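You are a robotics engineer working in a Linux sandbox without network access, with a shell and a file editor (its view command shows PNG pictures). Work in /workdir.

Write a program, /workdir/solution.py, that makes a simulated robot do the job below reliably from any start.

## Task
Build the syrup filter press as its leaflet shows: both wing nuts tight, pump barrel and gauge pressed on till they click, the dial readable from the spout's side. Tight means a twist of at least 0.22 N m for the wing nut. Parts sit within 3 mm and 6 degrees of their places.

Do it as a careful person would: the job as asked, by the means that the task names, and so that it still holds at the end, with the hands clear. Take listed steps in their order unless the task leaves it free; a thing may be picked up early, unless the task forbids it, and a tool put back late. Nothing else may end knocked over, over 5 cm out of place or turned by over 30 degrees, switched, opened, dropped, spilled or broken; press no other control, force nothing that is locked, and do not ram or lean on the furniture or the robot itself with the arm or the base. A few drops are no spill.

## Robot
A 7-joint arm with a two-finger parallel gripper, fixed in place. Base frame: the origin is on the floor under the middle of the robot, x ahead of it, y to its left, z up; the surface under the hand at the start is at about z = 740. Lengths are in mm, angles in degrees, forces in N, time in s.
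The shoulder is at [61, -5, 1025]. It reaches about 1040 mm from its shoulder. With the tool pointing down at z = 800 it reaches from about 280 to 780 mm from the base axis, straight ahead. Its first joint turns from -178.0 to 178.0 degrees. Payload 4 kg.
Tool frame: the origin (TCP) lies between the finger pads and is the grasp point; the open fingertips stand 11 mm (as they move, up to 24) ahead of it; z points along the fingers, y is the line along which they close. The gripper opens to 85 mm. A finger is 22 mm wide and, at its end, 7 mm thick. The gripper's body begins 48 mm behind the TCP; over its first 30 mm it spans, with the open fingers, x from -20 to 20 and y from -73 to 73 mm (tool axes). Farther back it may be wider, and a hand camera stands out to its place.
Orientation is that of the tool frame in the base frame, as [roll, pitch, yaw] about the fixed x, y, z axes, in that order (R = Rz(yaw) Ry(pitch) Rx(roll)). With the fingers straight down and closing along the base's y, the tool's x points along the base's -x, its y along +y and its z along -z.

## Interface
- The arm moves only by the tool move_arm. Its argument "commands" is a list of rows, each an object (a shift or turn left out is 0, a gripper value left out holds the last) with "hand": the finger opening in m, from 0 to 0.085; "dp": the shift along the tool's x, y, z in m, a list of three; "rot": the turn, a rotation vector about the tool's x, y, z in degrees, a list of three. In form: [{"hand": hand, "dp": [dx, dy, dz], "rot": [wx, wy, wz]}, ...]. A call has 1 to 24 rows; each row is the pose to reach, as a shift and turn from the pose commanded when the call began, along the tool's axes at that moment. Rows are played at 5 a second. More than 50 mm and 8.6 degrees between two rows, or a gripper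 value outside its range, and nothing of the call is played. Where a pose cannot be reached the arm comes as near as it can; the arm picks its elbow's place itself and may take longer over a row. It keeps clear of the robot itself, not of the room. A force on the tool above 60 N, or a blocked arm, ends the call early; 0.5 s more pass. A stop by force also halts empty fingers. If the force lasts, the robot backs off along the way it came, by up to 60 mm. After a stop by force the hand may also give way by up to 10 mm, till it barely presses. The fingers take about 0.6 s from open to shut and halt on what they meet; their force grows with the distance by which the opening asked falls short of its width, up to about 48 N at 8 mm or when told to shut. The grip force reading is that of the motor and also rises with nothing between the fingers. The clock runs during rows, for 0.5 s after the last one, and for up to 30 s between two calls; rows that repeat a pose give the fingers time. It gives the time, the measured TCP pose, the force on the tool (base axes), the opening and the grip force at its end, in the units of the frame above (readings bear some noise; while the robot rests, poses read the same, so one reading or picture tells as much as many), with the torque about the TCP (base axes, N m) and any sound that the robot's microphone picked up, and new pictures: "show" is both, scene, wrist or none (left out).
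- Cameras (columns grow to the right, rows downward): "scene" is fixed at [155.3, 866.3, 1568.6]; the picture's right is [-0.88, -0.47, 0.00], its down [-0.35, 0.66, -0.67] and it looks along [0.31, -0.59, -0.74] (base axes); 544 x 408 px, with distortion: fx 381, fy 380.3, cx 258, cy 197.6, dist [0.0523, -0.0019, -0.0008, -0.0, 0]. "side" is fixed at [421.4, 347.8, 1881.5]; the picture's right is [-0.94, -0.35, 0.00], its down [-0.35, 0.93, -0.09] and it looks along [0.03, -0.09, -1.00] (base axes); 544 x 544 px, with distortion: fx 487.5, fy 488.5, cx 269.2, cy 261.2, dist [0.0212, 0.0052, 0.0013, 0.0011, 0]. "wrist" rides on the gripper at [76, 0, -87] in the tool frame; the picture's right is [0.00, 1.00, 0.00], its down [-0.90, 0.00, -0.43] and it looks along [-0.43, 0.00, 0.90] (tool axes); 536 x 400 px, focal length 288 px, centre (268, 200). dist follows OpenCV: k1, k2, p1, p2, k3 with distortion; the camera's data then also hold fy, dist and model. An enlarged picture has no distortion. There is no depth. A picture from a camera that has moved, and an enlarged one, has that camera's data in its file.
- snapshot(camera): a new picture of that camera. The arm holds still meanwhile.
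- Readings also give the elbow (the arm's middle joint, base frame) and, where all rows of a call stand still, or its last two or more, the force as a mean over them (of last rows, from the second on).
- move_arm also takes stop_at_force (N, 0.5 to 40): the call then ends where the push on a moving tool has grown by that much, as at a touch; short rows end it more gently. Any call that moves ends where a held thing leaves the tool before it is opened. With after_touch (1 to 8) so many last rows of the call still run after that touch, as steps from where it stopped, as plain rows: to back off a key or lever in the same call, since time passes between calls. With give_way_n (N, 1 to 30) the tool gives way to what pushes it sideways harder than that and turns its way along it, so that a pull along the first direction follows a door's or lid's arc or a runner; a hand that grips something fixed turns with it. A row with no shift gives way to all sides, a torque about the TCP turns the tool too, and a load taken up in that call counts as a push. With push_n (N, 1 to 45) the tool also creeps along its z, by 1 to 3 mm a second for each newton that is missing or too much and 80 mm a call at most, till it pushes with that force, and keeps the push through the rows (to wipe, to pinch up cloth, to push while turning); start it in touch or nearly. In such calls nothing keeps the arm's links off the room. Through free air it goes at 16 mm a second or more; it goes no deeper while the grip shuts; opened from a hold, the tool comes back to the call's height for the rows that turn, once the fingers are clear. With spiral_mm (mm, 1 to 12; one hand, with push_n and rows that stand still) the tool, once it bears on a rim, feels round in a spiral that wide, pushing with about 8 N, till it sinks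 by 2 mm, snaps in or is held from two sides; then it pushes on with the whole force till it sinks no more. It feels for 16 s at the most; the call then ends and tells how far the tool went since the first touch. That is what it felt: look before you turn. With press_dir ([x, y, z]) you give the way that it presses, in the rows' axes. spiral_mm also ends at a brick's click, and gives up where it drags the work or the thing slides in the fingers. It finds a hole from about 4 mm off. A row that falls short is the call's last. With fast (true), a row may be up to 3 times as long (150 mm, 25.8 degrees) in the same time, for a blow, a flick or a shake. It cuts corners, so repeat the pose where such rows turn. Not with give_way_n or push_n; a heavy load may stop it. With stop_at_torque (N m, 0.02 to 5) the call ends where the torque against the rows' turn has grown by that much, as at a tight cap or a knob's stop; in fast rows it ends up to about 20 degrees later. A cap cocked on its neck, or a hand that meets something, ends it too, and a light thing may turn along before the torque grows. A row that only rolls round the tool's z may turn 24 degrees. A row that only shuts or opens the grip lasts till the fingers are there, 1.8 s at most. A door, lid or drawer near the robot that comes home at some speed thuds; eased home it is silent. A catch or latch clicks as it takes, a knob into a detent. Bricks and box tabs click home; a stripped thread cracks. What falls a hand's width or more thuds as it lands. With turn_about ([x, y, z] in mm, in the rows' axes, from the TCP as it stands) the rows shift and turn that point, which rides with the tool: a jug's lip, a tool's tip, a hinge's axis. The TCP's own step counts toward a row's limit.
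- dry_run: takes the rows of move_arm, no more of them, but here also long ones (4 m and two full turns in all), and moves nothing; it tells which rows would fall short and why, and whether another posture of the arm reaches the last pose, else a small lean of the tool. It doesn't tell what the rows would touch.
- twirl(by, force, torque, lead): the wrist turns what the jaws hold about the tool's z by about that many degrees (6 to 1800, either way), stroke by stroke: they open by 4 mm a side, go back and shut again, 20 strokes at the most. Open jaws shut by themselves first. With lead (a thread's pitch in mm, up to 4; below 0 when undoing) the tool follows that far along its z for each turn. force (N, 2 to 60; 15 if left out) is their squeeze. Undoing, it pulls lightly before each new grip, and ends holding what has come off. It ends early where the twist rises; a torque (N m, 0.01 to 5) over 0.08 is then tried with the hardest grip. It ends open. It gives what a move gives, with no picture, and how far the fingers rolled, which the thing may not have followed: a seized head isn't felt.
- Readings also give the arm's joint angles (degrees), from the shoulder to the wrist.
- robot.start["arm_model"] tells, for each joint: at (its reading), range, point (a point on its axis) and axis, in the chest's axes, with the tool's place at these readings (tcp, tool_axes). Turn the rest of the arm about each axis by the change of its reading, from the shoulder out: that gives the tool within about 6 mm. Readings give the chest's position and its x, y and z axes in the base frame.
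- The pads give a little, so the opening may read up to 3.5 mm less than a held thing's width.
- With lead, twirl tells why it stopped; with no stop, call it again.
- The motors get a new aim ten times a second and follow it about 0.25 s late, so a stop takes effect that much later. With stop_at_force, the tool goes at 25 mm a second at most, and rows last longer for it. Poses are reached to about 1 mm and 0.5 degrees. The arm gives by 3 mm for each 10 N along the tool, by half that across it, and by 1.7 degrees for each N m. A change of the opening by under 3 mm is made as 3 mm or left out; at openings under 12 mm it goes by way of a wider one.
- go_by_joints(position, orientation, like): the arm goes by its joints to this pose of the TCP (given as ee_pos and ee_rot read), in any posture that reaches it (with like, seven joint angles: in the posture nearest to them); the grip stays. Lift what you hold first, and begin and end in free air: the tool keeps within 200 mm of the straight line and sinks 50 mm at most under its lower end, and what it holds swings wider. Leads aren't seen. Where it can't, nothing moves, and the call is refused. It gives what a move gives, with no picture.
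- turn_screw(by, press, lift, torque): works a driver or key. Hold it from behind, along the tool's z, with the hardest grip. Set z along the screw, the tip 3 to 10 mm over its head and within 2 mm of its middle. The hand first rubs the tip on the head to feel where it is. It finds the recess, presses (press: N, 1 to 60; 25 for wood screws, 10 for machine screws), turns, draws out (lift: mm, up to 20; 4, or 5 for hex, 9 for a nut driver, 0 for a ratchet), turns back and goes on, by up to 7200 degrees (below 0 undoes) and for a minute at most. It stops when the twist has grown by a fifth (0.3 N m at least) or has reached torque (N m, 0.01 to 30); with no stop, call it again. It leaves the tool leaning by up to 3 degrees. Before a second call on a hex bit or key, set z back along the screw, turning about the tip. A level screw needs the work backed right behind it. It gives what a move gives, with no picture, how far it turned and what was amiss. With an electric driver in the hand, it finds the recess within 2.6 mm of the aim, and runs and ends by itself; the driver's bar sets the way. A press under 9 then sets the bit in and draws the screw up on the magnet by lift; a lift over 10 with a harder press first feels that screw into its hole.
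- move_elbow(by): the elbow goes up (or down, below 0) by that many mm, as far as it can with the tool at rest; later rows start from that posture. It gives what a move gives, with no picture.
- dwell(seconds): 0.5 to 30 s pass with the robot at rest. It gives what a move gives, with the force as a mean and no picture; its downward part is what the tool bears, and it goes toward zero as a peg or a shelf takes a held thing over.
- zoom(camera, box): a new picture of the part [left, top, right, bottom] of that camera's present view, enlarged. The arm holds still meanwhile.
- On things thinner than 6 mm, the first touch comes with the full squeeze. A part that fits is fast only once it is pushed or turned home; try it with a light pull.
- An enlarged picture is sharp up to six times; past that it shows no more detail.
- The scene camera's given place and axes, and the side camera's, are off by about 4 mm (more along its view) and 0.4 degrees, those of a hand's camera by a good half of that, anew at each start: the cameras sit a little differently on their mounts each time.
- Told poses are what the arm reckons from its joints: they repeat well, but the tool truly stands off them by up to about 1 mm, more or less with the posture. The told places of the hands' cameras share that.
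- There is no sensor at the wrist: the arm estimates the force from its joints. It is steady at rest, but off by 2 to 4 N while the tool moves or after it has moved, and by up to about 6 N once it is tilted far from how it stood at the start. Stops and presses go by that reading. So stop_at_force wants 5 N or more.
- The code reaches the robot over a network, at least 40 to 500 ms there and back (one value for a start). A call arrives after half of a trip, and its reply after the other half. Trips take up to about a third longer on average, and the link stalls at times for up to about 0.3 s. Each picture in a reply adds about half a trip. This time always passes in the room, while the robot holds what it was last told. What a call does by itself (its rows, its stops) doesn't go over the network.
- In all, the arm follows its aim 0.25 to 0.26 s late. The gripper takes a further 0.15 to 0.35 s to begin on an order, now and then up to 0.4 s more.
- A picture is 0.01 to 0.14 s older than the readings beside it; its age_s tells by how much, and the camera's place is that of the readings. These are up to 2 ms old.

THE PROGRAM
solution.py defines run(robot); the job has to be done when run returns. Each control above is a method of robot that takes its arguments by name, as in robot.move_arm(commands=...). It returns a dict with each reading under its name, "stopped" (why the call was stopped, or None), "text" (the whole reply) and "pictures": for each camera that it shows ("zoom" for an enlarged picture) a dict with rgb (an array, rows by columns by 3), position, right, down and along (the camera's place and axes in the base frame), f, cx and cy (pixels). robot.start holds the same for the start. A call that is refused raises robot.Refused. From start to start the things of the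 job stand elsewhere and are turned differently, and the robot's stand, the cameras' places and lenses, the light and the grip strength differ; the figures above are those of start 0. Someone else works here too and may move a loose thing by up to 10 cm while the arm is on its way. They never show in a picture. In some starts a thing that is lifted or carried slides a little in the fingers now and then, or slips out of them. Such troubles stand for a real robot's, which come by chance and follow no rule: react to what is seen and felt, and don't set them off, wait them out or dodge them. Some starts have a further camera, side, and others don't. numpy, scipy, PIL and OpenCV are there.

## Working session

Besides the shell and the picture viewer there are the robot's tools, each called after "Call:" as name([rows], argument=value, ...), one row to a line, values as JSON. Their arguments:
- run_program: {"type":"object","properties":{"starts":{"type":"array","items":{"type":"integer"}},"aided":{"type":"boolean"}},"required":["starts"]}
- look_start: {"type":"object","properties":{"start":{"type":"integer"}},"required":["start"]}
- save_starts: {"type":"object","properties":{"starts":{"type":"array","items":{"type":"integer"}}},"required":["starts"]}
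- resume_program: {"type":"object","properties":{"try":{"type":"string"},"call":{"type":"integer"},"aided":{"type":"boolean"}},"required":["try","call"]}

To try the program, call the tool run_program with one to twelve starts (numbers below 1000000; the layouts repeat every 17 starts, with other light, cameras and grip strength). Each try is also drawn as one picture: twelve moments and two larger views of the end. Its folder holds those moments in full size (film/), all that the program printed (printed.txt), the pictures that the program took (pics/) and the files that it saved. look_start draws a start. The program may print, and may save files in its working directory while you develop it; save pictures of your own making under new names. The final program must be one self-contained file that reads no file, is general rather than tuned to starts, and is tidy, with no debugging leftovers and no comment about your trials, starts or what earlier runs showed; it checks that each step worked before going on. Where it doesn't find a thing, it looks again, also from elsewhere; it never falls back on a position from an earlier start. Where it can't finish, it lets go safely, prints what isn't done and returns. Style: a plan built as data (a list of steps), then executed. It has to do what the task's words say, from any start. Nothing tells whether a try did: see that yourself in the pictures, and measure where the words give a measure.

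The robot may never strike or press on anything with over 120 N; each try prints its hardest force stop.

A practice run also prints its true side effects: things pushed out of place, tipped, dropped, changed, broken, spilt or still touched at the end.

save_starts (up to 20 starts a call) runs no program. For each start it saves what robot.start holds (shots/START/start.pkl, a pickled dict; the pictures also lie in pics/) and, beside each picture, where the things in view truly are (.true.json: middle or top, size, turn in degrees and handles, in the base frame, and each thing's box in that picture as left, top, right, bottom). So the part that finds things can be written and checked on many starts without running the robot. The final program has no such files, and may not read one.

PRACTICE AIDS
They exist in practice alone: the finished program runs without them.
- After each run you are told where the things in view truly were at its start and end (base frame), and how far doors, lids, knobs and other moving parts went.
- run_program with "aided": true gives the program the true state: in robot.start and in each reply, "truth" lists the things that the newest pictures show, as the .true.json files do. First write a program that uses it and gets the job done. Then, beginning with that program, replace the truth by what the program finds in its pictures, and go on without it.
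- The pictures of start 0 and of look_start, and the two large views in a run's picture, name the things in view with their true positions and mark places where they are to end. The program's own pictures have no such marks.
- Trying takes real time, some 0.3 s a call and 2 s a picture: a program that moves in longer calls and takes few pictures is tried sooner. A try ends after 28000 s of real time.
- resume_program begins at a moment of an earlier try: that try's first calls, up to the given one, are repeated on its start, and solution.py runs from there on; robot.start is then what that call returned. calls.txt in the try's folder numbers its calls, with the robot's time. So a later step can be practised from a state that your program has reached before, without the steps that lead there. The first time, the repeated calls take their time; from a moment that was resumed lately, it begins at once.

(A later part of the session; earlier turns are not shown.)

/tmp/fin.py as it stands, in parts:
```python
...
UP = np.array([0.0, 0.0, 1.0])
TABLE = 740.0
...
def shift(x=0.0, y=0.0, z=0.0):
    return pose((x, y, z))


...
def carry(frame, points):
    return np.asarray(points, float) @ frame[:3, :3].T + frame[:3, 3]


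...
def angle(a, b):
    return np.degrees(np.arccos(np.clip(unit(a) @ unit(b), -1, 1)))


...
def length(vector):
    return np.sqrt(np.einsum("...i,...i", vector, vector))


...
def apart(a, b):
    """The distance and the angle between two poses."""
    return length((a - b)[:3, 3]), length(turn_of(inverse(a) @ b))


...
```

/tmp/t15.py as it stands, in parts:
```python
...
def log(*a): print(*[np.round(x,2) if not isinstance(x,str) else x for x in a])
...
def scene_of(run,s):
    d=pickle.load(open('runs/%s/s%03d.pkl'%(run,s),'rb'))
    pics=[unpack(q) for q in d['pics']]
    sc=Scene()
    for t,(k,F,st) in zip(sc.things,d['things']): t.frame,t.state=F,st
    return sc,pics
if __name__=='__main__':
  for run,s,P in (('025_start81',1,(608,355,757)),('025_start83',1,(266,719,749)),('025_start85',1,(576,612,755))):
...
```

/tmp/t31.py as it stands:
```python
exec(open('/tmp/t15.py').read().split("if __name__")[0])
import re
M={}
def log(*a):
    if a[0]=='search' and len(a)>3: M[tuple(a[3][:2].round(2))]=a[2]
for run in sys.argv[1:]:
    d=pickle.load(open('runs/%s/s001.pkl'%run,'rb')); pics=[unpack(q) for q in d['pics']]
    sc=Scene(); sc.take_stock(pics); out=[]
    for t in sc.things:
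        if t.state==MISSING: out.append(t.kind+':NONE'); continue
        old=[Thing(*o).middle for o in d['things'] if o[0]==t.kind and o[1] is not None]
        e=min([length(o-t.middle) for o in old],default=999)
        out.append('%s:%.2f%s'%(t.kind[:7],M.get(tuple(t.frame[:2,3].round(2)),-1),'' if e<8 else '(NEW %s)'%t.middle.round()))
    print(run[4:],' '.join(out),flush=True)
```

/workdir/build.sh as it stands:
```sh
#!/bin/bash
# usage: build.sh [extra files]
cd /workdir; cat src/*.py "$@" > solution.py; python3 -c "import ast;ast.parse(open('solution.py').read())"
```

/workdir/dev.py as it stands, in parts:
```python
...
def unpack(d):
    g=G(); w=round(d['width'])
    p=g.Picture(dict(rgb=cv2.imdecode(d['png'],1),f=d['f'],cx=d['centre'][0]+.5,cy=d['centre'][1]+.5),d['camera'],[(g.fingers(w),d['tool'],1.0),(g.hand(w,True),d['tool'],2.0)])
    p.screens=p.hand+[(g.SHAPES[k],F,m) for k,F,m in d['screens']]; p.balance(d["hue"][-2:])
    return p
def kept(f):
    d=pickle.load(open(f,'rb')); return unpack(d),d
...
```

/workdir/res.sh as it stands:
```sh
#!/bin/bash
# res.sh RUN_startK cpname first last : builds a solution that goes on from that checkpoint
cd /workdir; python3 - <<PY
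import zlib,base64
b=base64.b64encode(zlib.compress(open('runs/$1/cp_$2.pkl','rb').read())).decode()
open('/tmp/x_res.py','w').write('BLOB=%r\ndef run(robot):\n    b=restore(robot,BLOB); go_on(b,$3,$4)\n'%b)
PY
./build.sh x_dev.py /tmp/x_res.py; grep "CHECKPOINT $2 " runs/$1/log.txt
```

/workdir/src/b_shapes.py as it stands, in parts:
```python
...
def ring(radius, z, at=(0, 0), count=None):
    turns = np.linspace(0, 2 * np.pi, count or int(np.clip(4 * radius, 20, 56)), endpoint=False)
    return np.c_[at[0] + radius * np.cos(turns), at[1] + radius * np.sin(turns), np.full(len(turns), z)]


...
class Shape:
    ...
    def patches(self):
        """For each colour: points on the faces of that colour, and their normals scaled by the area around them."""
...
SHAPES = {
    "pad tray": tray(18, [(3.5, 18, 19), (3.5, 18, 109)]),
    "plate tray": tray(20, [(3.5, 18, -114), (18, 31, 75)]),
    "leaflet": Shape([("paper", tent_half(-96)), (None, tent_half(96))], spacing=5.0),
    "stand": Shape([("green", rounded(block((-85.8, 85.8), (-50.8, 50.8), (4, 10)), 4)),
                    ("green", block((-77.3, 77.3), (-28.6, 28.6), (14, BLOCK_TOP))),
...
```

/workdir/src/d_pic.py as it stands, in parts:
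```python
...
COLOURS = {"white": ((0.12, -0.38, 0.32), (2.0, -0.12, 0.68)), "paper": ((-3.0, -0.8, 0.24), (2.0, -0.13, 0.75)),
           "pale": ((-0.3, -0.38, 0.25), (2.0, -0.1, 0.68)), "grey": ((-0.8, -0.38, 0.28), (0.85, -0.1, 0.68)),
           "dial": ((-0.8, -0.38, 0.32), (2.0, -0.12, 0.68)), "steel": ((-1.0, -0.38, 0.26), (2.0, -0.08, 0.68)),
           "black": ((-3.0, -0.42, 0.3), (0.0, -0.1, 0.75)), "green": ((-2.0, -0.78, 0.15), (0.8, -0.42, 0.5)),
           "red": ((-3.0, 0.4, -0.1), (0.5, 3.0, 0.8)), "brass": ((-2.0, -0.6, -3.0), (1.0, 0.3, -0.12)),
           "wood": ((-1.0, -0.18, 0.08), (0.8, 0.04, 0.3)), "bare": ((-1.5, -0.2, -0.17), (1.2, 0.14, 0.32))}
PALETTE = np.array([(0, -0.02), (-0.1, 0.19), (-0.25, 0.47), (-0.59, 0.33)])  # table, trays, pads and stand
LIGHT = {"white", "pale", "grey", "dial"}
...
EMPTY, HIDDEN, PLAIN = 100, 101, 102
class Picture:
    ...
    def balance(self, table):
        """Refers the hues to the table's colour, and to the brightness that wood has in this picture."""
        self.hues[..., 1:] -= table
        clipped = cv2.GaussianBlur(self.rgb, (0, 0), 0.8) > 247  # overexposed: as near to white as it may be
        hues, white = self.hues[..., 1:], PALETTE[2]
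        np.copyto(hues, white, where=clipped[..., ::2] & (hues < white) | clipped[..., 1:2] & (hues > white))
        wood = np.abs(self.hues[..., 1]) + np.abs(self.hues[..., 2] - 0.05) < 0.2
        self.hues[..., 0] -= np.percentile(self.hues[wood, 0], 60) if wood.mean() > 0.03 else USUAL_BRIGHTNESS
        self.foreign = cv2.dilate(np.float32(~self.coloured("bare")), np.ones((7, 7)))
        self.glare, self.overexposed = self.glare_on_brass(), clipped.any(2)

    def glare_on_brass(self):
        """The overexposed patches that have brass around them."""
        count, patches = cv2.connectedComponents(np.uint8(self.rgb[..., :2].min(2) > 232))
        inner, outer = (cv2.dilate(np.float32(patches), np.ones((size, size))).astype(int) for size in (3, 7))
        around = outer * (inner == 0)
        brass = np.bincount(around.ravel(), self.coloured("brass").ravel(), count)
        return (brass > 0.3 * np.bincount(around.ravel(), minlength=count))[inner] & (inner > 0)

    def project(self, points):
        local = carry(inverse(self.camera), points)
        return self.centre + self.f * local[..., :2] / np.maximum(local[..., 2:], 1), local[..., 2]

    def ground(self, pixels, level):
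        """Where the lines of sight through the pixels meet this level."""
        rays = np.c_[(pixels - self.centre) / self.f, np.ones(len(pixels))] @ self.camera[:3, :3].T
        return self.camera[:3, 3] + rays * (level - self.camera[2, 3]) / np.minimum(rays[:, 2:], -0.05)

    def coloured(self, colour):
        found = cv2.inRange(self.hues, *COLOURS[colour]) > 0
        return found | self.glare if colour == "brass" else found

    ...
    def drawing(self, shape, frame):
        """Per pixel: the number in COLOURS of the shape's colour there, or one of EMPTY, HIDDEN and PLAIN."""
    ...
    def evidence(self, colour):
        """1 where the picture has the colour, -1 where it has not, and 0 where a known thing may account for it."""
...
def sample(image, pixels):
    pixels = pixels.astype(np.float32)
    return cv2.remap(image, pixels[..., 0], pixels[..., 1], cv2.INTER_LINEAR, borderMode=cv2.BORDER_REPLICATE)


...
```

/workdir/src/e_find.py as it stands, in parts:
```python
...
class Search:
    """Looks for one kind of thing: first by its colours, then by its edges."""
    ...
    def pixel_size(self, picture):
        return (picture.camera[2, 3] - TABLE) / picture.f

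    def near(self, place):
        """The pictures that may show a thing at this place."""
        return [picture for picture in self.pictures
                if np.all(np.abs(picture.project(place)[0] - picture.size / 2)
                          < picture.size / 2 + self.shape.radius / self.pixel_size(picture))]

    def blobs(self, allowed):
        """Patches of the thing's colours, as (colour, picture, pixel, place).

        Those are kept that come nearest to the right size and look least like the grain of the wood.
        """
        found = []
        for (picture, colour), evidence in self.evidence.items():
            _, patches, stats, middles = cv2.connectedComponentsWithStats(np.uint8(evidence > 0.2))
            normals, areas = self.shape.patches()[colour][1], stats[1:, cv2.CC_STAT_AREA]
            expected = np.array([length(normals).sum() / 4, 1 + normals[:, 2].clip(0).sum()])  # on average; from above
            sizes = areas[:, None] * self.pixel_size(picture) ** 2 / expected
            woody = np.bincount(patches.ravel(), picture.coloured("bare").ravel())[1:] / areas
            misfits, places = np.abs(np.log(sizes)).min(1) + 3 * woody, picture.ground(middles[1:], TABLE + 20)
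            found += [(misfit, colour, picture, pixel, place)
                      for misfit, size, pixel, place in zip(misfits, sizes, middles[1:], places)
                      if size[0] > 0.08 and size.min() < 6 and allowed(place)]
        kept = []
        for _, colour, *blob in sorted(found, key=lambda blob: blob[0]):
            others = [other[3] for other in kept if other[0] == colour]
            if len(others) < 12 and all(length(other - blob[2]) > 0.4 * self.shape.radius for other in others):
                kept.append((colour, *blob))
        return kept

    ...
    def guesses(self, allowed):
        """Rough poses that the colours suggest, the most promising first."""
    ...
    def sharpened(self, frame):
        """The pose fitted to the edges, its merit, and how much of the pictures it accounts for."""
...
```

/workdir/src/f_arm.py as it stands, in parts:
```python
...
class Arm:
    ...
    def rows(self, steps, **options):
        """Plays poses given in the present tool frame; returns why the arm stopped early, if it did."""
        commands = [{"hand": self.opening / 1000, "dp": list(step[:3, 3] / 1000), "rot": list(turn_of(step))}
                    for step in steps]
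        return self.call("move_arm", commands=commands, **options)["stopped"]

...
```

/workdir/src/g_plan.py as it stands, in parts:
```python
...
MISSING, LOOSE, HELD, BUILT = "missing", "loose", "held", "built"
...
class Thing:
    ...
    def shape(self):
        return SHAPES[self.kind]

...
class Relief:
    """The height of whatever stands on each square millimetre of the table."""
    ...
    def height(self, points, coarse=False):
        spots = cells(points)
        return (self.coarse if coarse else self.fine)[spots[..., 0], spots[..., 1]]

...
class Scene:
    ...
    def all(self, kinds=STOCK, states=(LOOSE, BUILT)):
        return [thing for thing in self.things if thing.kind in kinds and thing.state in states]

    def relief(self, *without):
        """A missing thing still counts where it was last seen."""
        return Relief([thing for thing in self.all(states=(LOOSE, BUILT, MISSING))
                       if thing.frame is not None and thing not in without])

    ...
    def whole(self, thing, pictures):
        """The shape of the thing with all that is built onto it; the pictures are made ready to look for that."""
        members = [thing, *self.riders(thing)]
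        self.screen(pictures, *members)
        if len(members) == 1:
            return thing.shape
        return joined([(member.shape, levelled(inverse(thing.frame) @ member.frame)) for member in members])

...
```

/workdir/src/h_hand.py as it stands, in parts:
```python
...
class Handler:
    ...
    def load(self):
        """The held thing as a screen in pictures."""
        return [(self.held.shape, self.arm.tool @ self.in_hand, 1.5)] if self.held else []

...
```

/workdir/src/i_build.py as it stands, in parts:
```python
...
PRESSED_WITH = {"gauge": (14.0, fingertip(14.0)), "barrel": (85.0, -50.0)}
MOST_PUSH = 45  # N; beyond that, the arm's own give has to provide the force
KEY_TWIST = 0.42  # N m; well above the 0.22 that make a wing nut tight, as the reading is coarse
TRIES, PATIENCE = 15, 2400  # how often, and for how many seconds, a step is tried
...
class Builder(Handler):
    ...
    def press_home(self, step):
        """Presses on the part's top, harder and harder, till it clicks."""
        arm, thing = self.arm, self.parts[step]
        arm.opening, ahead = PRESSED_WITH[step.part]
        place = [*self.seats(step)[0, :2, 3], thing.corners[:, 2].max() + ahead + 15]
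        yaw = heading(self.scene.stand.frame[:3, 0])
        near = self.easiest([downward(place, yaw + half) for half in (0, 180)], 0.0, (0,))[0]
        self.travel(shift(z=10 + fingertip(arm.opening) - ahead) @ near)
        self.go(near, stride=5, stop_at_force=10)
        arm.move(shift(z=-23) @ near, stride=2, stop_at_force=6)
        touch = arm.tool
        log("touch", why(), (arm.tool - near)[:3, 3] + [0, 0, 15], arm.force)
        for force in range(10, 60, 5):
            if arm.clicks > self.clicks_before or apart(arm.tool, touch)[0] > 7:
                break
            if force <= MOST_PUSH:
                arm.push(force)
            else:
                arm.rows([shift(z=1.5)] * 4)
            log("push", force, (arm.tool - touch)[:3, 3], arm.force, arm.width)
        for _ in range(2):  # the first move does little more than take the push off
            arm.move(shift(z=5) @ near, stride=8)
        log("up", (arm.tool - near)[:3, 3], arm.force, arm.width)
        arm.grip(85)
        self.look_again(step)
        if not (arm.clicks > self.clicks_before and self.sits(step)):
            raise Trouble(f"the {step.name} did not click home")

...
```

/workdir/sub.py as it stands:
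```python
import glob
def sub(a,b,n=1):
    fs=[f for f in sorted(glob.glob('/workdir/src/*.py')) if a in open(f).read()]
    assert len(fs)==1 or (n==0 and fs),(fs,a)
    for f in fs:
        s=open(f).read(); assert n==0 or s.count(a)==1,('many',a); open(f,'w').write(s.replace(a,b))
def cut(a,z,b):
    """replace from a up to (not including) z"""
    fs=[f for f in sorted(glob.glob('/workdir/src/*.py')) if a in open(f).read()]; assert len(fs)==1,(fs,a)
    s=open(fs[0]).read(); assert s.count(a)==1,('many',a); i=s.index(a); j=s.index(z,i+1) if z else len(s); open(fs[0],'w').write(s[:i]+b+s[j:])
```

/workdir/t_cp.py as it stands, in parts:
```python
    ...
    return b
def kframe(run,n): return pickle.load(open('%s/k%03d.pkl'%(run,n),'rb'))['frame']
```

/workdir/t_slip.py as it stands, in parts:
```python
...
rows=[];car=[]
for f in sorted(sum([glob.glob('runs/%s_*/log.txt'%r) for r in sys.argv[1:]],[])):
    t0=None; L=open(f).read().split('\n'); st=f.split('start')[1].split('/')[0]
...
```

View /workdir/v/m.png

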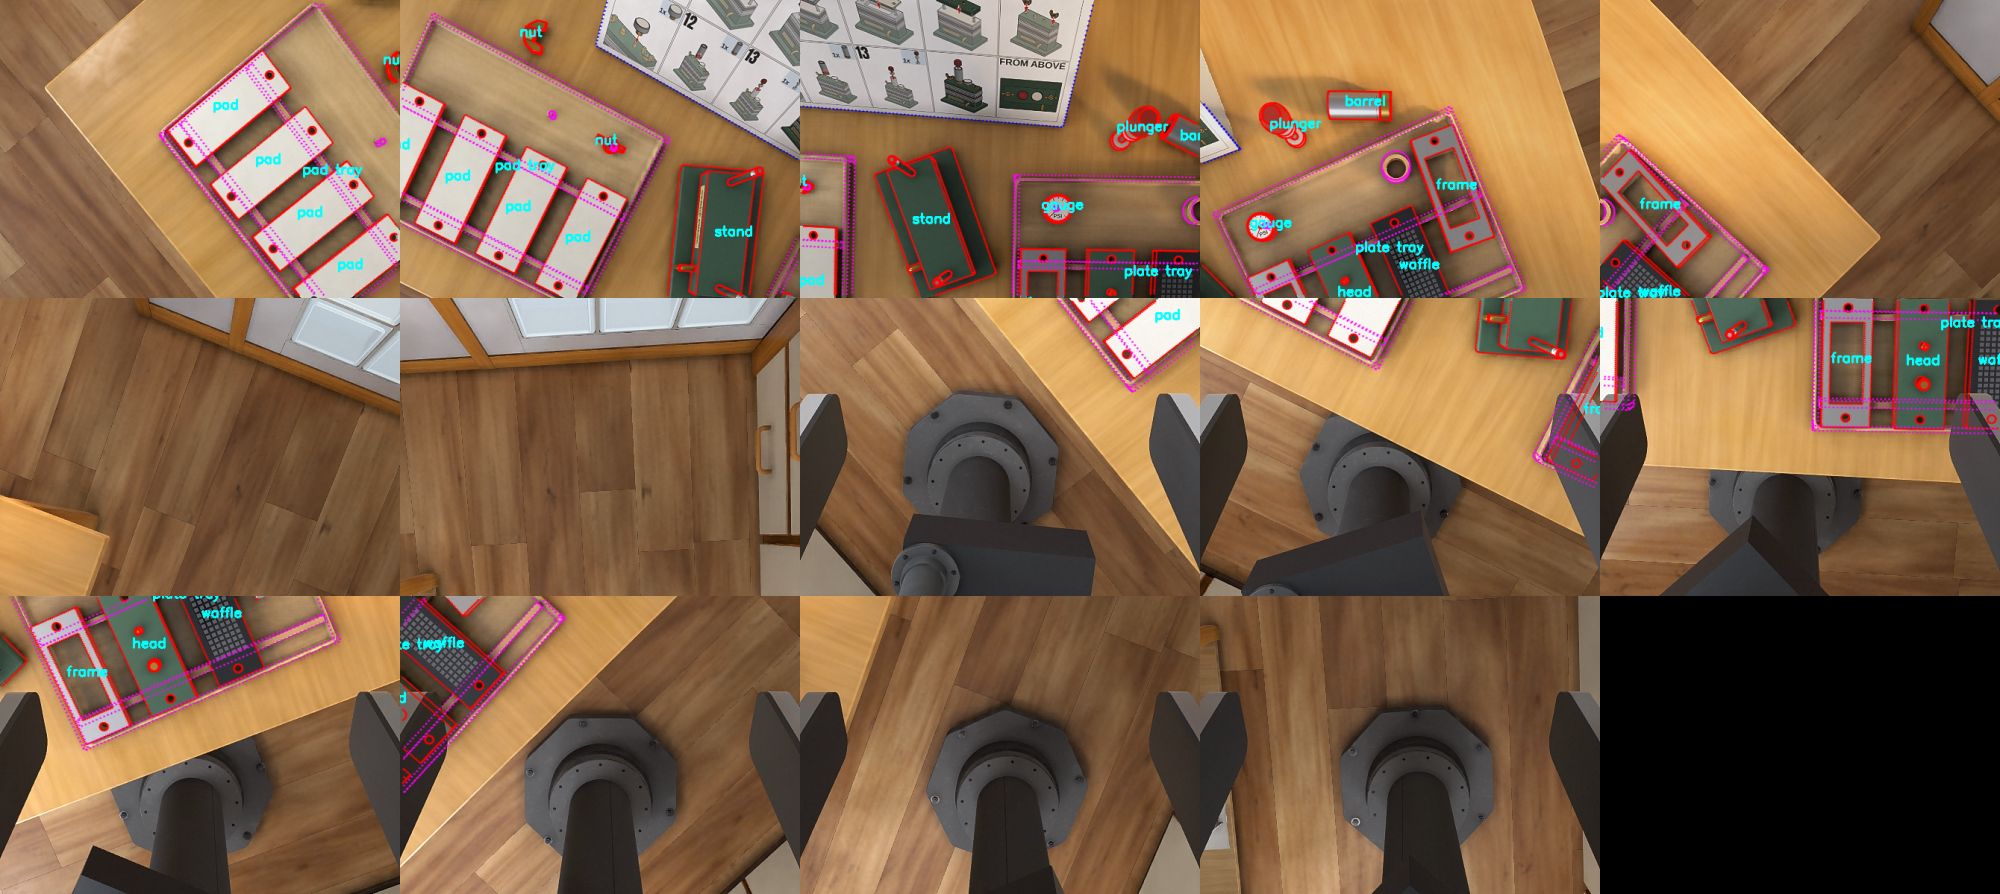

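```bash
cd /workdir && cat > /tmp/t32.py <<'E'
exec(open('/tmp/t15.py').read().split("if __name__")[0])
for run,kind,P in (('034_start1024','gauge',(516,397,760)),('034_start1052','nut',(285,575,757))):
    sc,pics=scene_of(run,1); P=np.array(P,float)
    t=[t for t in sc.things if t.kind==kind][-1]; t.state=MISSING; t.frame=None
    se=Search(kind,sc.whole(t,pics),pics,sc.relief(t))
    leaflet=Relief(sc.all(('leaflet',)))
    def allowed(place): return length((place - sc.stand.middle)[:2]) < 750 and 200 < length(place[:2]) < 1100 and leaflet.height(place, True) < TABLE + 20
    for c,p,px,pl in se.blobs(allowed): print(c,pics.index(p),pl.round(),'<<<' if length((pl-P)[:2])<30 else '')
    for g in se.guesses(allowed):
        F,m,a=se.sharpened(g); print(carry(g,t.shape.middle).round(),round(angle(g[:3,2],UP)),round(m,2),round(a))
    ims=[]
    for p in se.near(P):
        px=p.project(P)[0].astype(int); x,y=np.clip(px,40,p.size-40)
        row=[p.rgb[y-40:y+40,x-40:x+40]]+[np.dstack([np.uint8(127+127*se.evidence[p,c][y-40:y+40,x-40:x+40])]*3) for c in t.shape.patches()]
        ims.append(np.hstack(row+[row[0]*0]*(5-len(row))))
    cv2.imwrite('v/d_%s.png'%kind,cv2.resize(np.vstack(ims),None,fx=3,fy=3,interpolation=0)[...,::-1]); print(list(t.shape.patches()))
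cv2.imwrite('v/m.png',np.vstack([cv2.imread('v/d_gauge.png'),cv2.imread('v/d_nut.png')]))
E
export OMP_NUM_THREADS=1; python3 /tmp/t32.py
```

```text
steel 3 [-41. 214. 760.] 
dial 7 [165. 197. 760.] 
dial 13 [393. -30. 760.] 
grey 13 [ 167. -134.  760.] 
dial 9 [ 233. -175.  760.] 
dial 5 [241. 156. 760.] 
grey 11 [ 190. -139.  760.] 
grey 5 [293. 221. 760.] 
dial 13 [ 167. -134.  760.] 
dial 5 [293. 221. 760.] 
grey 13 [ 196. -181.  760.] 
grey 5 [241. 156. 760.] 
dial 13 [ 216. -207.  760.] 
dial 3 [-101.  235.  760.] 
dial 13 [ 192. -179.  760.] 
grey 9 [ 233. -175.  760.] 
steel 7 [409.  93. 760.] 
steel 3 [-101.  236.  760.] 
steel 3 [219. 285. 760.] 
dial 7 [306.  55. 760.] 
grey 13 [ 216. -207.  760.] 
dial 11 [ 189. -138.  760.] 
dial 3 [-41. 213. 760.] 
steel 3 [168. 160. 760.] 
brass 3 [-119.  250.  760.] 
steel 9 [ 234. -175.  760.] 
steel 11 [ 192. -139.  760.] 
steel 13 [392. -30. 760.] 
grey 9 [281. 235. 760.] 
grey 7 [ 309. -145.  760.] 
steel 6 [503. 214. 760.] 
grey 7 [125. 282. 760.] 
steel 3 [168. 207. 760.] 
brass 13 [ 566. -217.  760.] 
grey 13 [ 180. -175.  760.] 
steel 7 [ 309. -144.  760.] 
steel 4 [417. 501. 760.] 
grey 13 [ 166. -179.  760.] 
brass 12 [ 574. -205.  760.] 
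brass 10 [667. -82. 760.] 
brass 4 [316. 581. 760.] 
brass 4 [270. 536. 760.] 
brass 4 [411. 401. 760.] 
brass 8 [892. 198. 760.] 
brass 6 [757. 415. 760.] 
brass 0 [  6. 519. 760.] 
brass 6 [803. 385. 760.] 
brass 6 [839. 284. 760.] 
[-74. 222. 764.] 28 0.07 719
[811. 354. 769.] 150 0.0 672
[265. 571. 766.] 90 0.06 294
[ 269. -173.  764.] 28 0.06 880
[-69. 224. 762.] 0 0.06 796
[-70. 223. 762.] 0 0.06 790
[ 292. -175.  763.] 56 0.02 772
[ 146. -189.  766.] 90 0.03 372
['brass', 'grey', 'steel', 'dial']
brass 2 [283. 575. 760.] <<<
brass 13 [ 574. -239.  760.] 
brass 13 [395. -93. 760.] 
brass 12 [ 583. -227.  760.] 
brass 13 [ 396. -127.  760.] 
brass 2 [212. 810. 760.] 
brass 13 [ 507. -227.  760.] 
brass 0 [193. 808. 760.] 
brass 2 [155. 854. 760.] 
brass 0 [244. 710. 760.] 
brass 7 [467. 370. 760.] 
brass 7 [594.  -7. 760.] 
[256. 716. 760.] 0 0.23 139
[259. 716. 757.] 90 0.25 278
[260. 715. 757.] 90 0.25 281
[260. 714. 757.] 90 0.09 209
[260. 716. 756.] 118 0.23 256
[ 571. -244.  760.] 0 0.03 124
[ 573. -240.  760.] 180 0.03 142
[ 570. -244.  760.] 0 0.03 124
['brass']
```

View /workdir/v/m.png

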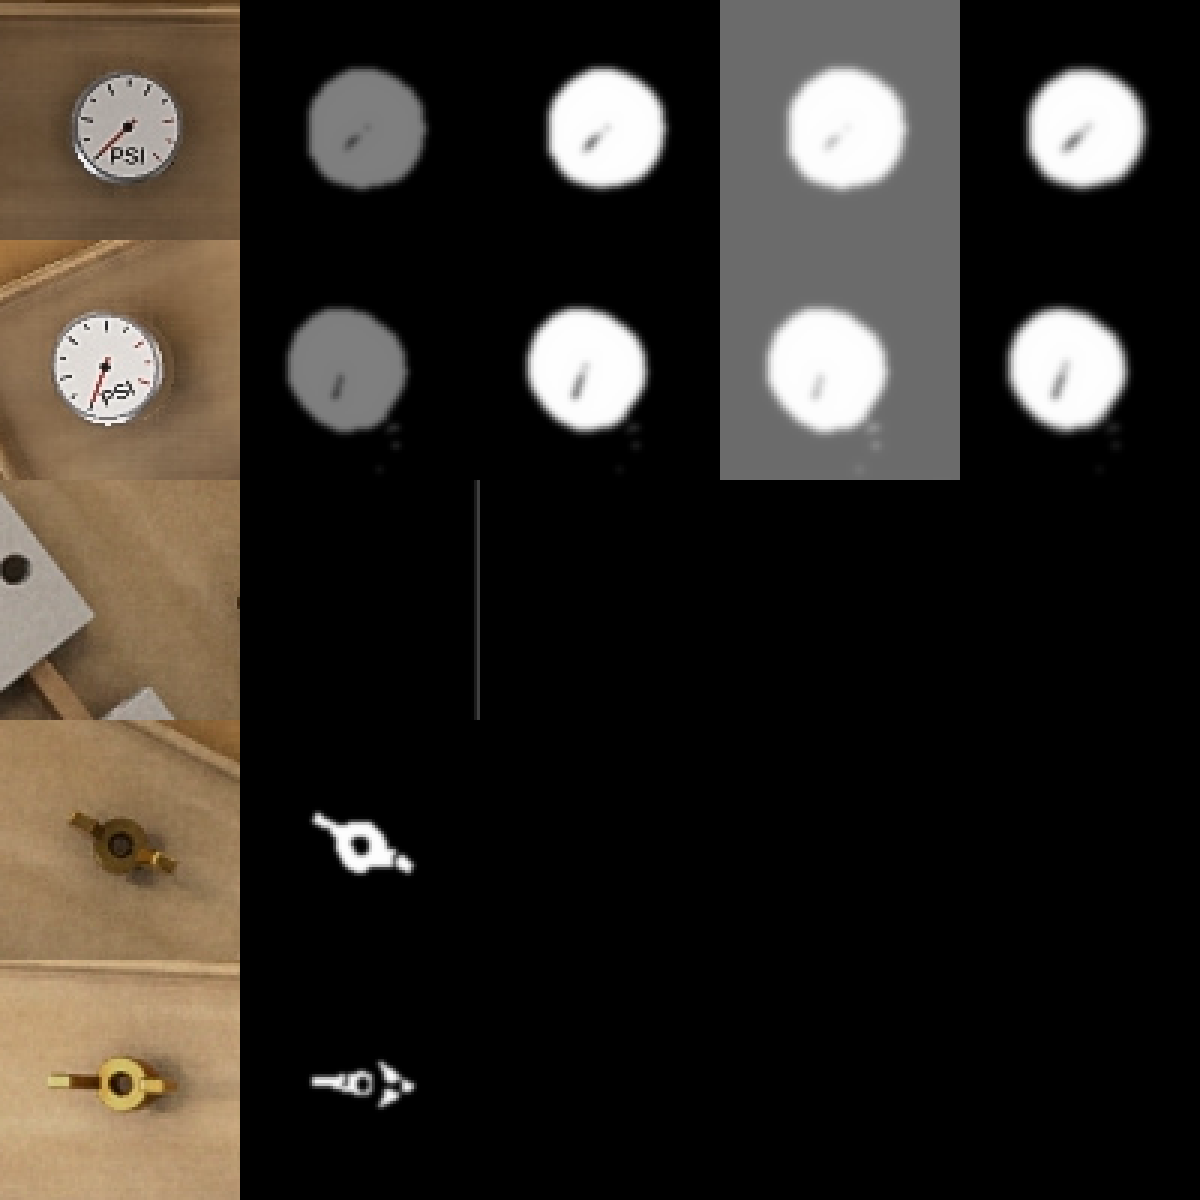

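```bash
cd /workdir && cat > /tmp/t33.py <<'E'
exec(open('/tmp/t15.py').read().split("if __name__")[0])
import re
IN=[];OUT=[];rows=[]
for run in sorted(glob.glob('runs/034_*')+glob.glob('runs/027_*')):
    ks=[]
    for l in open(run+'/log.txt'):
        m=re.match(r'\s*\d+ (search|measure|held) nut (\S+) .* k(\d+)$',l.strip('\n'))
        if m and float(m[2])>0.3: ks.append(int(m[3]))
    i=[];o=[]
    for n in ks[::max(1,len(ks)//10)]:
        p,k=kept('%s/k%03d.pkl'%(run,n)); dr=p.drawing(SHAPES['nut'],k['frame'])
        inner=cv2.erode(np.uint8(dr==list(COLOURS).index('brass')),np.ones((9,9)))>0
        H=np.dstack([p.hues,p.overexposed,p.coloured('brass')])
        i.append(H[inner][::7]); o.append(H[(cv2.dilate(np.uint8(dr!=EMPTY),np.ones((15,15)))==0)][::60])
    d=pickle.load(open(run+'/s001.pkl','rb')); s=[]
    for q in d['pics']:
        p=unpack(q); s.append(np.dstack([p.hues,p.overexposed,p.coloured('brass')]).reshape(-1,5)[::9])
    rows.append((run,np.vstack(i),np.vstack(o),np.vstack(s)))
pickle.dump(rows,open('/tmp/brass.pkl','wb'))
def extra(H,r,b): return (H[:,4]>0)|((H[:,1]<r)&(H[:,1]>-.6)&(H[:,2]<b)&(H[:,3]==0))
for run,i,o,s in rows:
    print(run[5:],' | '.join('%.2f %.3f %.3f'%tuple(extra(H,r,b).mean() for H in (i,o,s)) for r,b in ((-9,-9),(-.12,0),(-.1,-.04),(-.14,.04))))
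E
export OMP_NUM_THREADS=1; python3 /tmp/t33.py
```

```text
Traceback (most recent call last):
  File "/tmp/t33.py", line 18, in <module>
    rows.append((run,np.vstack(i),np.vstack(o),np.vstack(s)))
                     ~~~~~~~~~^^^
ValueError: need at least one array to concatenate
```

```bash
cd /workdir && sed -i 's/^    i=\[\];o=\[\]$/    i=[];o=[]\n    if not ks: continue/' /tmp/t33.py; export OMP_NUM_THREADS=1; python3 /tmp/t33.py
```

```text
027_start100 0.98 0.028 0.026 | 0.98 0.028 0.026 | 0.98 0.028 0.026 | 0.98 0.028 0.026
027_start101 0.93 0.005 0.007 | 0.93 0.005 0.007 | 0.94 0.005 0.007 | 0.94 0.005 0.007
027_start102 0.98 0.002 0.006 | 0.98 0.002 0.006 | 0.98 0.002 0.006 | 0.99 0.002 0.006
027_start103 0.96 0.002 0.005 | 0.97 0.002 0.005 | 0.97 0.002 0.005 | 0.98 0.002 0.005
027_start92 0.94 0.014 0.032 | 0.96 0.014 0.033 | 0.96 0.014 0.033 | 0.96 0.014 0.033
027_start93 0.97 0.010 0.014 | 0.98 0.010 0.014 | 0.98 0.010 0.014 | 0.98 0.010 0.014
027_start94 0.97 0.000 0.010 | 0.97 0.000 0.010 | 0.97 0.000 0.010 | 0.97 0.000 0.010
027_start95 0.97 0.028 0.020 | 0.97 0.028 0.020 | 0.97 0.028 0.020 | 0.97 0.028 0.020
027_start96 0.94 0.001 0.005 | 0.95 0.001 0.005 | 0.95 0.001 0.005 | 0.95 0.001 0.005
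027_start97 0.97 0.051 0.010 | 0.97 0.051 0.010 | 0.97 0.051 0.010 | 0.97 0.051 0.010
027_start98 0.99 0.017 0.011 | 0.99 0.017 0.011 | 0.99 0.017 0.011 | 0.99 0.017 0.012
034_start1000 0.91 0.161 0.029 | 0.93 0.161 0.029 | 0.93 0.161 0.029 | 0.93 0.161 0.029
034_start1014 0.96 0.000 0.006 | 0.97 0.000 0.006 | 0.97 0.000 0.006 | 0.97 0.000 0.006
034_start1024 0.95 0.004 0.026 | 0.96 0.004 0.026 | 0.96 0.004 0.026 | 0.96 0.004 0.026
034_start1028 0.96 0.010 0.013 | 0.96 0.010 0.013 | 0.96 0.010 0.013 | 0.96 0.010 0.013
034_start1041 0.92 0.002 0.010 | 0.94 0.002 0.010 | 0.93 0.002 0.010 | 0.94 0.002 0.010
034_start1046 0.95 0.004 0.011 | 0.95 0.004 0.011 | 0.95 0.004 0.011 | 0.95 0.004 0.011
034_start1047 0.93 0.224 0.004 | 0.95 0.224 0.004 | 0.95 0.224 0.004 | 0.95 0.224 0.004
034_start1052 0.93 0.005 0.011 | 0.94 0.005 0.012 | 0.94 0.005 0.012 | 0.94 0.005 0.012
034_start1060 0.97 0.000 0.004 | 0.97 0.000 0.004 | 0.97 0.000 0.004 | 0.97 0.000 0.004
034_start1062 0.97 0.003 0.012 | 0.97 0.003 0.012 | 0.97 0.003 0.012 | 0.97 0.003 0.012
034_start99 0.98 0.002 0.006 | 0.99 0.002 0.006 | 0.98 0.002 0.006 | 0.99 0.002 0.006
```

```bash
cd /workdir && python3 - <<'E'
import sys; sys.path.insert(0,'/workdir')
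from sub import *
sub("""           "wood": ((-1.0, -0.18, 0.08), (0.8, 0.04, 0.3)), "bare": ((-1.5, -0.2, -0.17), (1.2, 0.14, 0.32))}
""","""           "wood": ((-1.0, -0.18, 0.08), (0.8, 0.04, 0.3)), "bare": ((-1.5, -0.2, -0.17), (1.2, 0.14, 0.32)),
           "yellow": ((-1.0, -0.6, -3.0), (2.0, -0.13, 0.04))}
""")
sub("""        self.glare, self.overexposed = self.glare_on_brass(), clipped.any(2)
""","""        self.overexposed = clipped.any(2)
        self.glare = self.glare_on_brass() | self.coloured("yellow") & ~self.overexposed
""")
sub("""        Those are kept that come nearest to the right size and look least like the grain of the wood.
""","""        Those are kept that come nearest to the right size, look least like the wood's grain, and have wood around them.
""")
sub("""            woody = np.bincount(patches.ravel(), picture.coloured("bare").ravel())[1:] / areas
            misfits, places = np.abs(np.log(sizes)).min(1) + 3 * woody, picture.ground(middles[1:], TABLE + 20)
""","""            bare, circle = np.float32(picture.coloured("bare")), ring(1.5 * self.shape.radius, 0)[:, :2]
            woody = np.bincount(patches.ravel(), bare.ravel())[1:] / areas
            free = sample(bare, middles[:, None] + circle / self.pixel_size(picture)).mean(1)[1:]
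            misfits = np.abs(np.log(sizes)).min(1) + 3 * woody - 1.5 * free
            places = picture.ground(middles[1:], TABLE + 20)
""")
E
export OMP_NUM_THREADS=1; python3 /tmp/t32.py | grep -v "^[a-z]* [0-9]* \[.*\] $"; (python3 /tmp/t31.py 034_start1000 034_start1014 034_start1060 034_start1046 034_start99 034_start1041 027_start92 027_start93 027_start94 > /tmp/o1 2>&1 &  python3 /tmp/t31.py 034_start1062 034_start1028 034_start1047 034_start1052 034_start1024 027_start95 027_start96 027_start97 027_start98 > /tmp/o2 2>&1; wait); cat /tmp/o1 /tmp/o2
```

```text
dial 4 [515. 396. 760.] <<<
steel 4 [515. 396. 760.] <<<
[515. 400. 764.] 28 0.55 881
[511. 398. 764.] 28 0.57 885
[514. 396. 762.] 0 0.63 872
[514. 396. 762.] 0 0.64 874
[516. 402. 763.] 56 0.46 871
[514. 403. 763.] 56 0.4 873
[513. 398. 762.] 180 0.26 519
[513. 398. 762.] 180 0.26 522
['brass', 'grey', 'steel', 'dial']
brass 2 [283. 575. 760.] <<<
[283. 576. 763.] 53 0.24 156
[284. 575. 760.] 0 0.43 152
[266. 713. 756.] 118 0.23 262
[259. 715. 757.] 90 0.26 273
[260. 715. 757.] 90 0.24 192
[256. 715. 760.] 0 0.04 70
[260. 714. 757.] 90 0.04 211
['brass']
Still running in the background as job /tmp/bash_jobs.1000/5069d15513d2 (pid 10913).
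```

```bash
cat /tmp/o1 /tmp/o2 | sed 's/pad:0\.[5-9][0-9] //g; s/frame:0\.[5-9][0-9] //g'
```

```text
start1000 stand:0.51 leaflet:0.58 head:0.57 waffle:0.45 plunger:0.54 barrel:0.47 gauge:0.53 nut:0.51 nut:0.52(NEW [609. 355. 757.]) pad tra:0.34(NEW [521. 463. 749.]) plate t:0.30
start1014 stand:0.65 leaflet:0.55 head:0.75 waffle:0.60 plunger:0.66 barrel:0.46 gauge:0.58 nut:0.68 nut:0.66 pad tra:0.37 plate t:0.37
start1060 stand:0.56 leaflet:0.68 head:0.61 waffle:0.66 plunger:0.54 barrel:0.48 gauge:0.56 nut:0.67 nut:0.62 pad tra:0.37 plate t:0.34
start1046 stand:0.65 leaflet:0.45 head:0.68 waffle:0.68 plunger:0.66 barrel:0.59 gauge:0.55 nut:0.63 nut:0.66 pad tra:0.33 plate t:0.37
start99 stand:0.63 leaflet:0.75 head:0.68 waffle:0.63 plunger:0.68 barrel:0.40 gauge:0.54 nut:0.66 nut:0.62 pad tra:0.44 plate t:0.37
start1041 stand:0.58 leaflet:0.21 head:0.68 waffle:0.65 plunger:0.55 barrel:0.55 gauge:0.56 nut:0.60 nut:0.32(NEW [284. 648. 752.]) pad tra:0.33 plate t:0.32
start92 stand:0.58 leaflet:0.79 head:0.70 waffle:0.59 plunger:0.67 barrel:0.51 gauge:0.60 nut:0.70 nut:0.65 pad tra:0.36 plate t:0.32
start93 stand:0.61 leaflet:0.75 head:0.64 waffle:0.55 plunger:0.61 barrel:0.48 gauge:0.54 nut:0.69 nut:0.62 pad tra:0.34 plate t:0.33
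start94 stand:0.68 leaflet:0.52 head:0.65 waffle:0.62 plunger:0.67 barrel:0.62 gauge:0.56 nut:0.66 nut:0.66 pad tra:0.36 plate t:0.36
start1062 stand:0.64 leaflet:0.60 head:0.56 waffle:0.54 plunger:0.51 barrel:0.44 gauge:0.44 nut:0.49 nut:0.45 pad tra:0.38 plate t:0.35
start1028 stand:0.64 pad:0.80(NEW [-51. 723. 761.]) leaflet:0.79 head:0.58 waffle:0.55 plunger:0.57 barrel:0.50 gauge:0.51 nut:0.59 nut:0.51 pad tra:0.37 plate t:0.37
start1047 stand:0.66 leaflet:0.60 head:0.74 waffle:0.63 plunger:0.64 barrel:0.50 gauge:0.62 nut:0.63 nut:0.61 pad tra:0.45 plate t:0.40
start1052 stand:0.62 leaflet:0.58 head:0.75 waffle:0.62 plunger:0.67 barrel:0.55 gauge:0.55 nut:0.55 nut:0.43(NEW [284. 575. 759.]) pad tra:0.37 plate t:0.35
start1024 stand:0.68 leaflet:0.27 head:0.76 waffle:0.73 plunger:0.69 barrel:0.51 gauge:0.64 nut:0.64 nut:0.60 pad tra:0.32 plate t:0.34
start95 stand:0.61 leaflet:0.63 head:0.60 waffle:0.48 plunger:0.55 barrel:0.47 gauge:0.57 nut:0.56 nut:0.52 pad tra:0.36 plate t:0.31
start96 stand:0.66 leaflet:0.65 head:0.73 waffle:0.60 plunger:0.69 barrel:0.47 gauge:0.57 nut:0.68 nut:0.66 pad tra:0.38 plate t:0.37
start97 stand:0.58 leaflet:0.63 head:0.64 waffle:0.54 plunger:0.56 barrel:0.48 gauge:0.51 nut:0.59 nut:0.62 pad tra:0.34 plate t:0.29
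start98 stand:0.69 leaflet:0.65 head:0.72 waffle:0.58 plunger:0.69 barrel:0.48 gauge:0.57 nut:0.68 nut:0.65 pad tra:0.41 plate t:0.40
```

```bash
cd /workdir && python3 - <<'E'
import sys; sys.path.insert(0,'/workdir')
from sub import *
sub("""MOST_PUSH = 45  # N; beyond that, the arm's own give has to provide the force
""","""MOST_PUSH = 52  # N
""")
cut("""        for force in range(10, 60, 5):
""","""        for _ in range(2):  # the first""","""        for _ in range(20):  # the arm gives like a spring, so each small step adds a few newtons
            arm.rows([shift(z=1.2)] * 3)
            log("push", (arm.tool - touch)[:3, 3], arm.force, arm.width)
            sunk, force = apart(arm.tool, touch)[0], arm.reading["contact_force"][2]
            if arm.clicks > self.clicks_before or sunk > 7 or force > MOST_PUSH:
                break
""")
E
cat t_cp.py; ./res.sh 027_start95 10 10 13
```

```text
exec(open('t_top.py').read().split("if __name__=='__main__':\n    ims")[0])
def from_cp(f):
    st=pickle.load(open(f,'rb')); b=Builder.__new__(Builder); b.scene=Scene(); b.held=b.pinch=b.in_hand=None; b.unreached=[]
    for t,(k,F,s) in zip(b.scene.things,st['things']): t.frame,t.state=F,s
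    b.parts={PLAN[i]:b.scene.things[j] for i,j in st['parts'].items()}
    b.arm=FakeArm(); b.arm.chain=Chain.__new__(Chain); b.arm.chain.__dict__=st['chain']; b.arm.joints=np.array(st['reading']['joint angles'])
    return b
def kframe(run,n): return pickle.load(open('%s/k%03d.pkl'%(run,n),'rb'))['frame']
 1248 CHECKPOINT 10 call 566 cpu 223
```

Call:
resume_program(try="027_start95", call=566)

```text
start 95: the program ran to its end; ended at 1655 s after 268 calls; force stops 0; side effects: none; picture: runs/035_start95/film.png
truly, at the start (base frame, mm): filter press stand middle [509.0, 186.0, 809.0], turned -89.0 degrees; filter pad middle [428.0, 597.0, 760.0], turned 0.0 degrees; open frame middle [424.0, 25.0, 764.0], turned 0.0 degrees; filter pad middle [428.0, 509.0, 760.0], turned 0.0 degrees; waffle plate middle [423.0, -151.0, 764.0], turned 0.0 degrees; filter pad middle [428.0, 421.0, 760.0], turned 0.0 degrees; open frame middle [350.0, -250.0, 761.0], turned 155.0 degrees; filter pad middle [428.0, 333.0, 760.0], turned 0.0 degrees; head plate middle [423.0, -63.0, 771.0], turned 0.0 degrees; pump plunger middle [575.0, -144.0, 798.0], turned 13.0 degrees; wing nut middle [645.0, 466.0, 749.0], turned 142.0 degrees; wing nut middle [558.0, 355.0, 757.0], turned -90.0 degrees; pump barrel middle [644.0, -121.0, 756.0], turned -143.0 degrees; pressure gauge middle [554.0, 8.0, 760.0], turned -90.0 degrees; filter pad tray middle [470.0, 465.0, 749.0], turned -90.0 degrees
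truly, at the end (base frame, mm): filter press stand middle [509.0, 186.0, 809.0], turned -89.0 degrees; filter pad middle [510.0, 187.0, 843.0], turned -89.0 degrees; open frame middle [510.0, 187.0, 835.0], turned 91.0 degrees; filter pad middle [510.0, 186.0, 809.0], turned -89.0 degrees; waffle plate middle [510.0, 188.0, 818.0], turned 91.0 degrees; filter pad middle [510.0, 188.0, 826.0], turned -89.0 degrees; open frame middle [510.0, 187.0, 801.0], turned -89.0 degrees; filter pad middle [510.0, 186.0, 792.0], turned -89.0 degrees; head plate middle [509.0, 186.0, 859.0], turned -89.0 degrees; pump plunger middle [509.0, 207.0, 931.0], turned 79.0 degrees; wing nut middle [508.0, 252.0, 873.0], turned 11.0 degrees; wing nut middle [510.0, 121.0, 873.0], turned -154.0 degrees; pump barrel middle [509.0, 207.0, 902.0], turned -17.0 degrees; pressure gauge middle [510.0, 163.0, 876.0], turned -90.0 degrees; filter press leaflet middle [720.0, 202.0, 873.0], turned -90.0 degrees; filter pad tray middle [470.0, 465.0, 749.0], turned -90.0 degrees
```

```bash
cd /workdir && grep -E "=====|touch|push |up |STOP|HEARD|sits|TROUBLE" runs/035_start95/log.txt | cut -c1-120; grep -n "def press_home" -A32 src/i_build.py
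```

```text
 1247 ===== gauge
 1276 sits second wing nut [0.3 -0.5 -0.2] 0.79 0.79
 1301 sits first wing nut [0.1 0.5 0.0] 0.36 0.36
 1321 sits second wing nut [0.1 0.1 0.3] 0.53 0.53
 1327 sits gauge [44.5 -156.4 -114.4] 2.04 0.74
 1369 sits gauge [0.5 0.4 2.7] 0.68 0.30
 1383 touch TOUCH [-0.2 0.4 -0.6] [-1.1 -1.0 0.7]
 1384 push [-0.1 0.0 0.0] [-1.0 -0.8 2.1] 14.40
 1385 push [-0.1 0.0 0.0] [-1.5 -1.0 3.9] 14.40
 1387 push [-0.1 0.0 -0.1] [-2.4 -1.4 7.4] 14.40
 1388 push [-0.1 0.0 -0.1] [-2.8 -1.6 9.2] 14.40
 1389 push [-0.1 0.0 -0.1] [-3.3 -1.8 11.0] 14.40
 1390 push [0.0 0.0 -0.2] [-3.7 -1.9 12.7] 14.40
 1392 push [0.0 0.0 -0.2] [-4.1 -2.1 14.5] 14.40
 1393 push [0.0 0.0 -0.2] [-4.6 -2.3 16.2] 14.40
 1394 push [0.0 0.0 -0.3] [-5.4 -2.7 19.7] 14.40
 1395 push [0.0 0.0 -0.3] [-5.7 -2.9 21.5] 14.80
 1397 push [0.0 0.1 -0.4] [-6.1 -3.0 23.2] 14.80
 1398    HEARD snap
 1398 push [-0.2 0.1 -1.5] [-7.0 -3.5 23.7] 14.80
 1401 up [0.2 -0.5 -2.0] [-0.5 0.4 -0.9] 14.40
 1405 sits gauge [0.0 -0.1 2.3] 1.08 0.33
 1405 ===== pump barrel
 1411 sits pump barrel [158.2 -361.9 -106.2] 89.71 89.71
 1451 sits pump barrel [63.8 -291.5 -100.4] 87.99 87.99
 1508 sits pump barrel [25.9 -296.5 -116.0] 0.06 0.06
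 1557 sits pump barrel [0.1 -0.1 5.4] 0.47 0.47
 1570 touch TOUCH [0.5 0.0 3.1] [-1.7 -1.5 -1.0]
 1572 push [0.0 0.1 0.0] [-1.7 -1.3 1.1] 85.00
 1573 push [0.0 0.2 0.0] [-2.1 -1.6 2.9] 85.00
 1574 push [-0.4 0.1 -0.2] [-1.6 -0.4 6.3] 85.00
 1575 push [-0.3 0.2 -0.2] [-2.1 -1.3 8.2] 85.00
 1576 push [0.0 0.4 -0.2] [-2.4 -1.2 9.8] 85.00
 1578 push [-0.1 0.2 -0.3] [-2.5 -0.8 11.1] 85.00
 1579 push [0.5 0.5 -0.2] [-3.2 -0.8 13.7] 85.00
 1580 push [0.5 0.4 -0.5] [-3.5 -0.8 15.1] 85.00
 1581 push [0.6 0.4 -0.6] [-3.8 -0.6 17.3] 85.00
 1583 push [1.0 0.5 -0.7] [-3.8 -0.9 18.6] 85.00
 1584 push [0.9 0.4 -1.3] [-4.8 -0.7 22.0] 85.00
 1585 push [0.9 0.8 -1.3] [-4.8 -1.8 22.4] 85.00
 1586 push [1.0 0.4 -1.4] [-4.9 -1.2 24.1] 85.00
 1588 push [1.0 0.8 -1.8] [-5.4 -1.6 26.7] 85.00
 1589 push [0.9 0.7 -1.8] [-5.5 -1.5 26.7] 85.00
 1590    HEARD snap
 1590 push [0.0 0.4 -5.6] [-7.3 -2.8 23.9] 85.00
 1593 up [0.0 -0.1 -2.1] [-0.8 -0.3 -1.2] 85.00
 1597 sits pump barrel [-0.2 -1.6 0.1] 0.86 0.86
 1597 ===== plunger
 1605 sits plunger [65.8 -351.0 -133.1] 0.15 0.15
 1648 sits plunger [-0.1 1.3 -0.4] 1.02 1.02
238:    def press_home(self, step):
239-        """Presses on the part's top, harder and harder, till it clicks."""
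240-        arm, thing = self.arm, self.parts[step]
241-        arm.opening, ahead = PRESSED_WITH[step.part]
242-        place = [*self.seats(step)[0, :2, 3], thing.corners[:, 2].max() + ahead + 15]
243-        yaw = heading(self.scene.stand.frame[:3, 0])
244-        near = self.easiest([downward(place, yaw + half) for half in (0, 180)], 0.0, (0,))[0]
245-        self.travel(shift(z=10 + fingertip(arm.opening) - ahead) @ near)
246-        self.go(near, stride=5, stop_at_force=10)
247-        arm.move(shift(z=-23) @ near, stride=2, stop_at_force=6)
248-        touch = arm.tool
249-        log("touch", why(), (arm.tool - near)[:3, 3] + [0, 0, 15], arm.force)
250-        for _ in range(20):  # the arm gives like a spring, so each small step adds a few newtons
251-            arm.rows([shift(z=1.2)] * 3)
252-            log("push", (arm.tool - touch)[:3, 3], arm.force, arm.width)
253-            sunk, force = apart(arm.tool, touch)[0], arm.reading["contact_force"][2]
254-            if arm.clicks > self.clicks_before or sunk > 7 or force > MOST_PUSH:
255-                break
256-        for _ in range(2):  # the first move does little more than take the push off
257-            arm.move(shift(z=5) @ near, stride=8)
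258-        log("up", (arm.tool - near)[:3, 3], arm.force, arm.width)
259-        arm.grip(85)
260-        self.look_again(step)
261-        if not (arm.clicks > self.clicks_before and self.sits(step)):
262-            raise Trouble(f"the {step.name} did not click home")
263-
264-    def leave(self):
265-        """Puts down whatever is still held and takes the hand well away from everything."""
266-        self.recover()
267-        if self.held:
268-            self.set_down()
269-        self.travel(self.raised(self.arm.tool, self.arm.joints, TABLE + 320)[0])
270-
```

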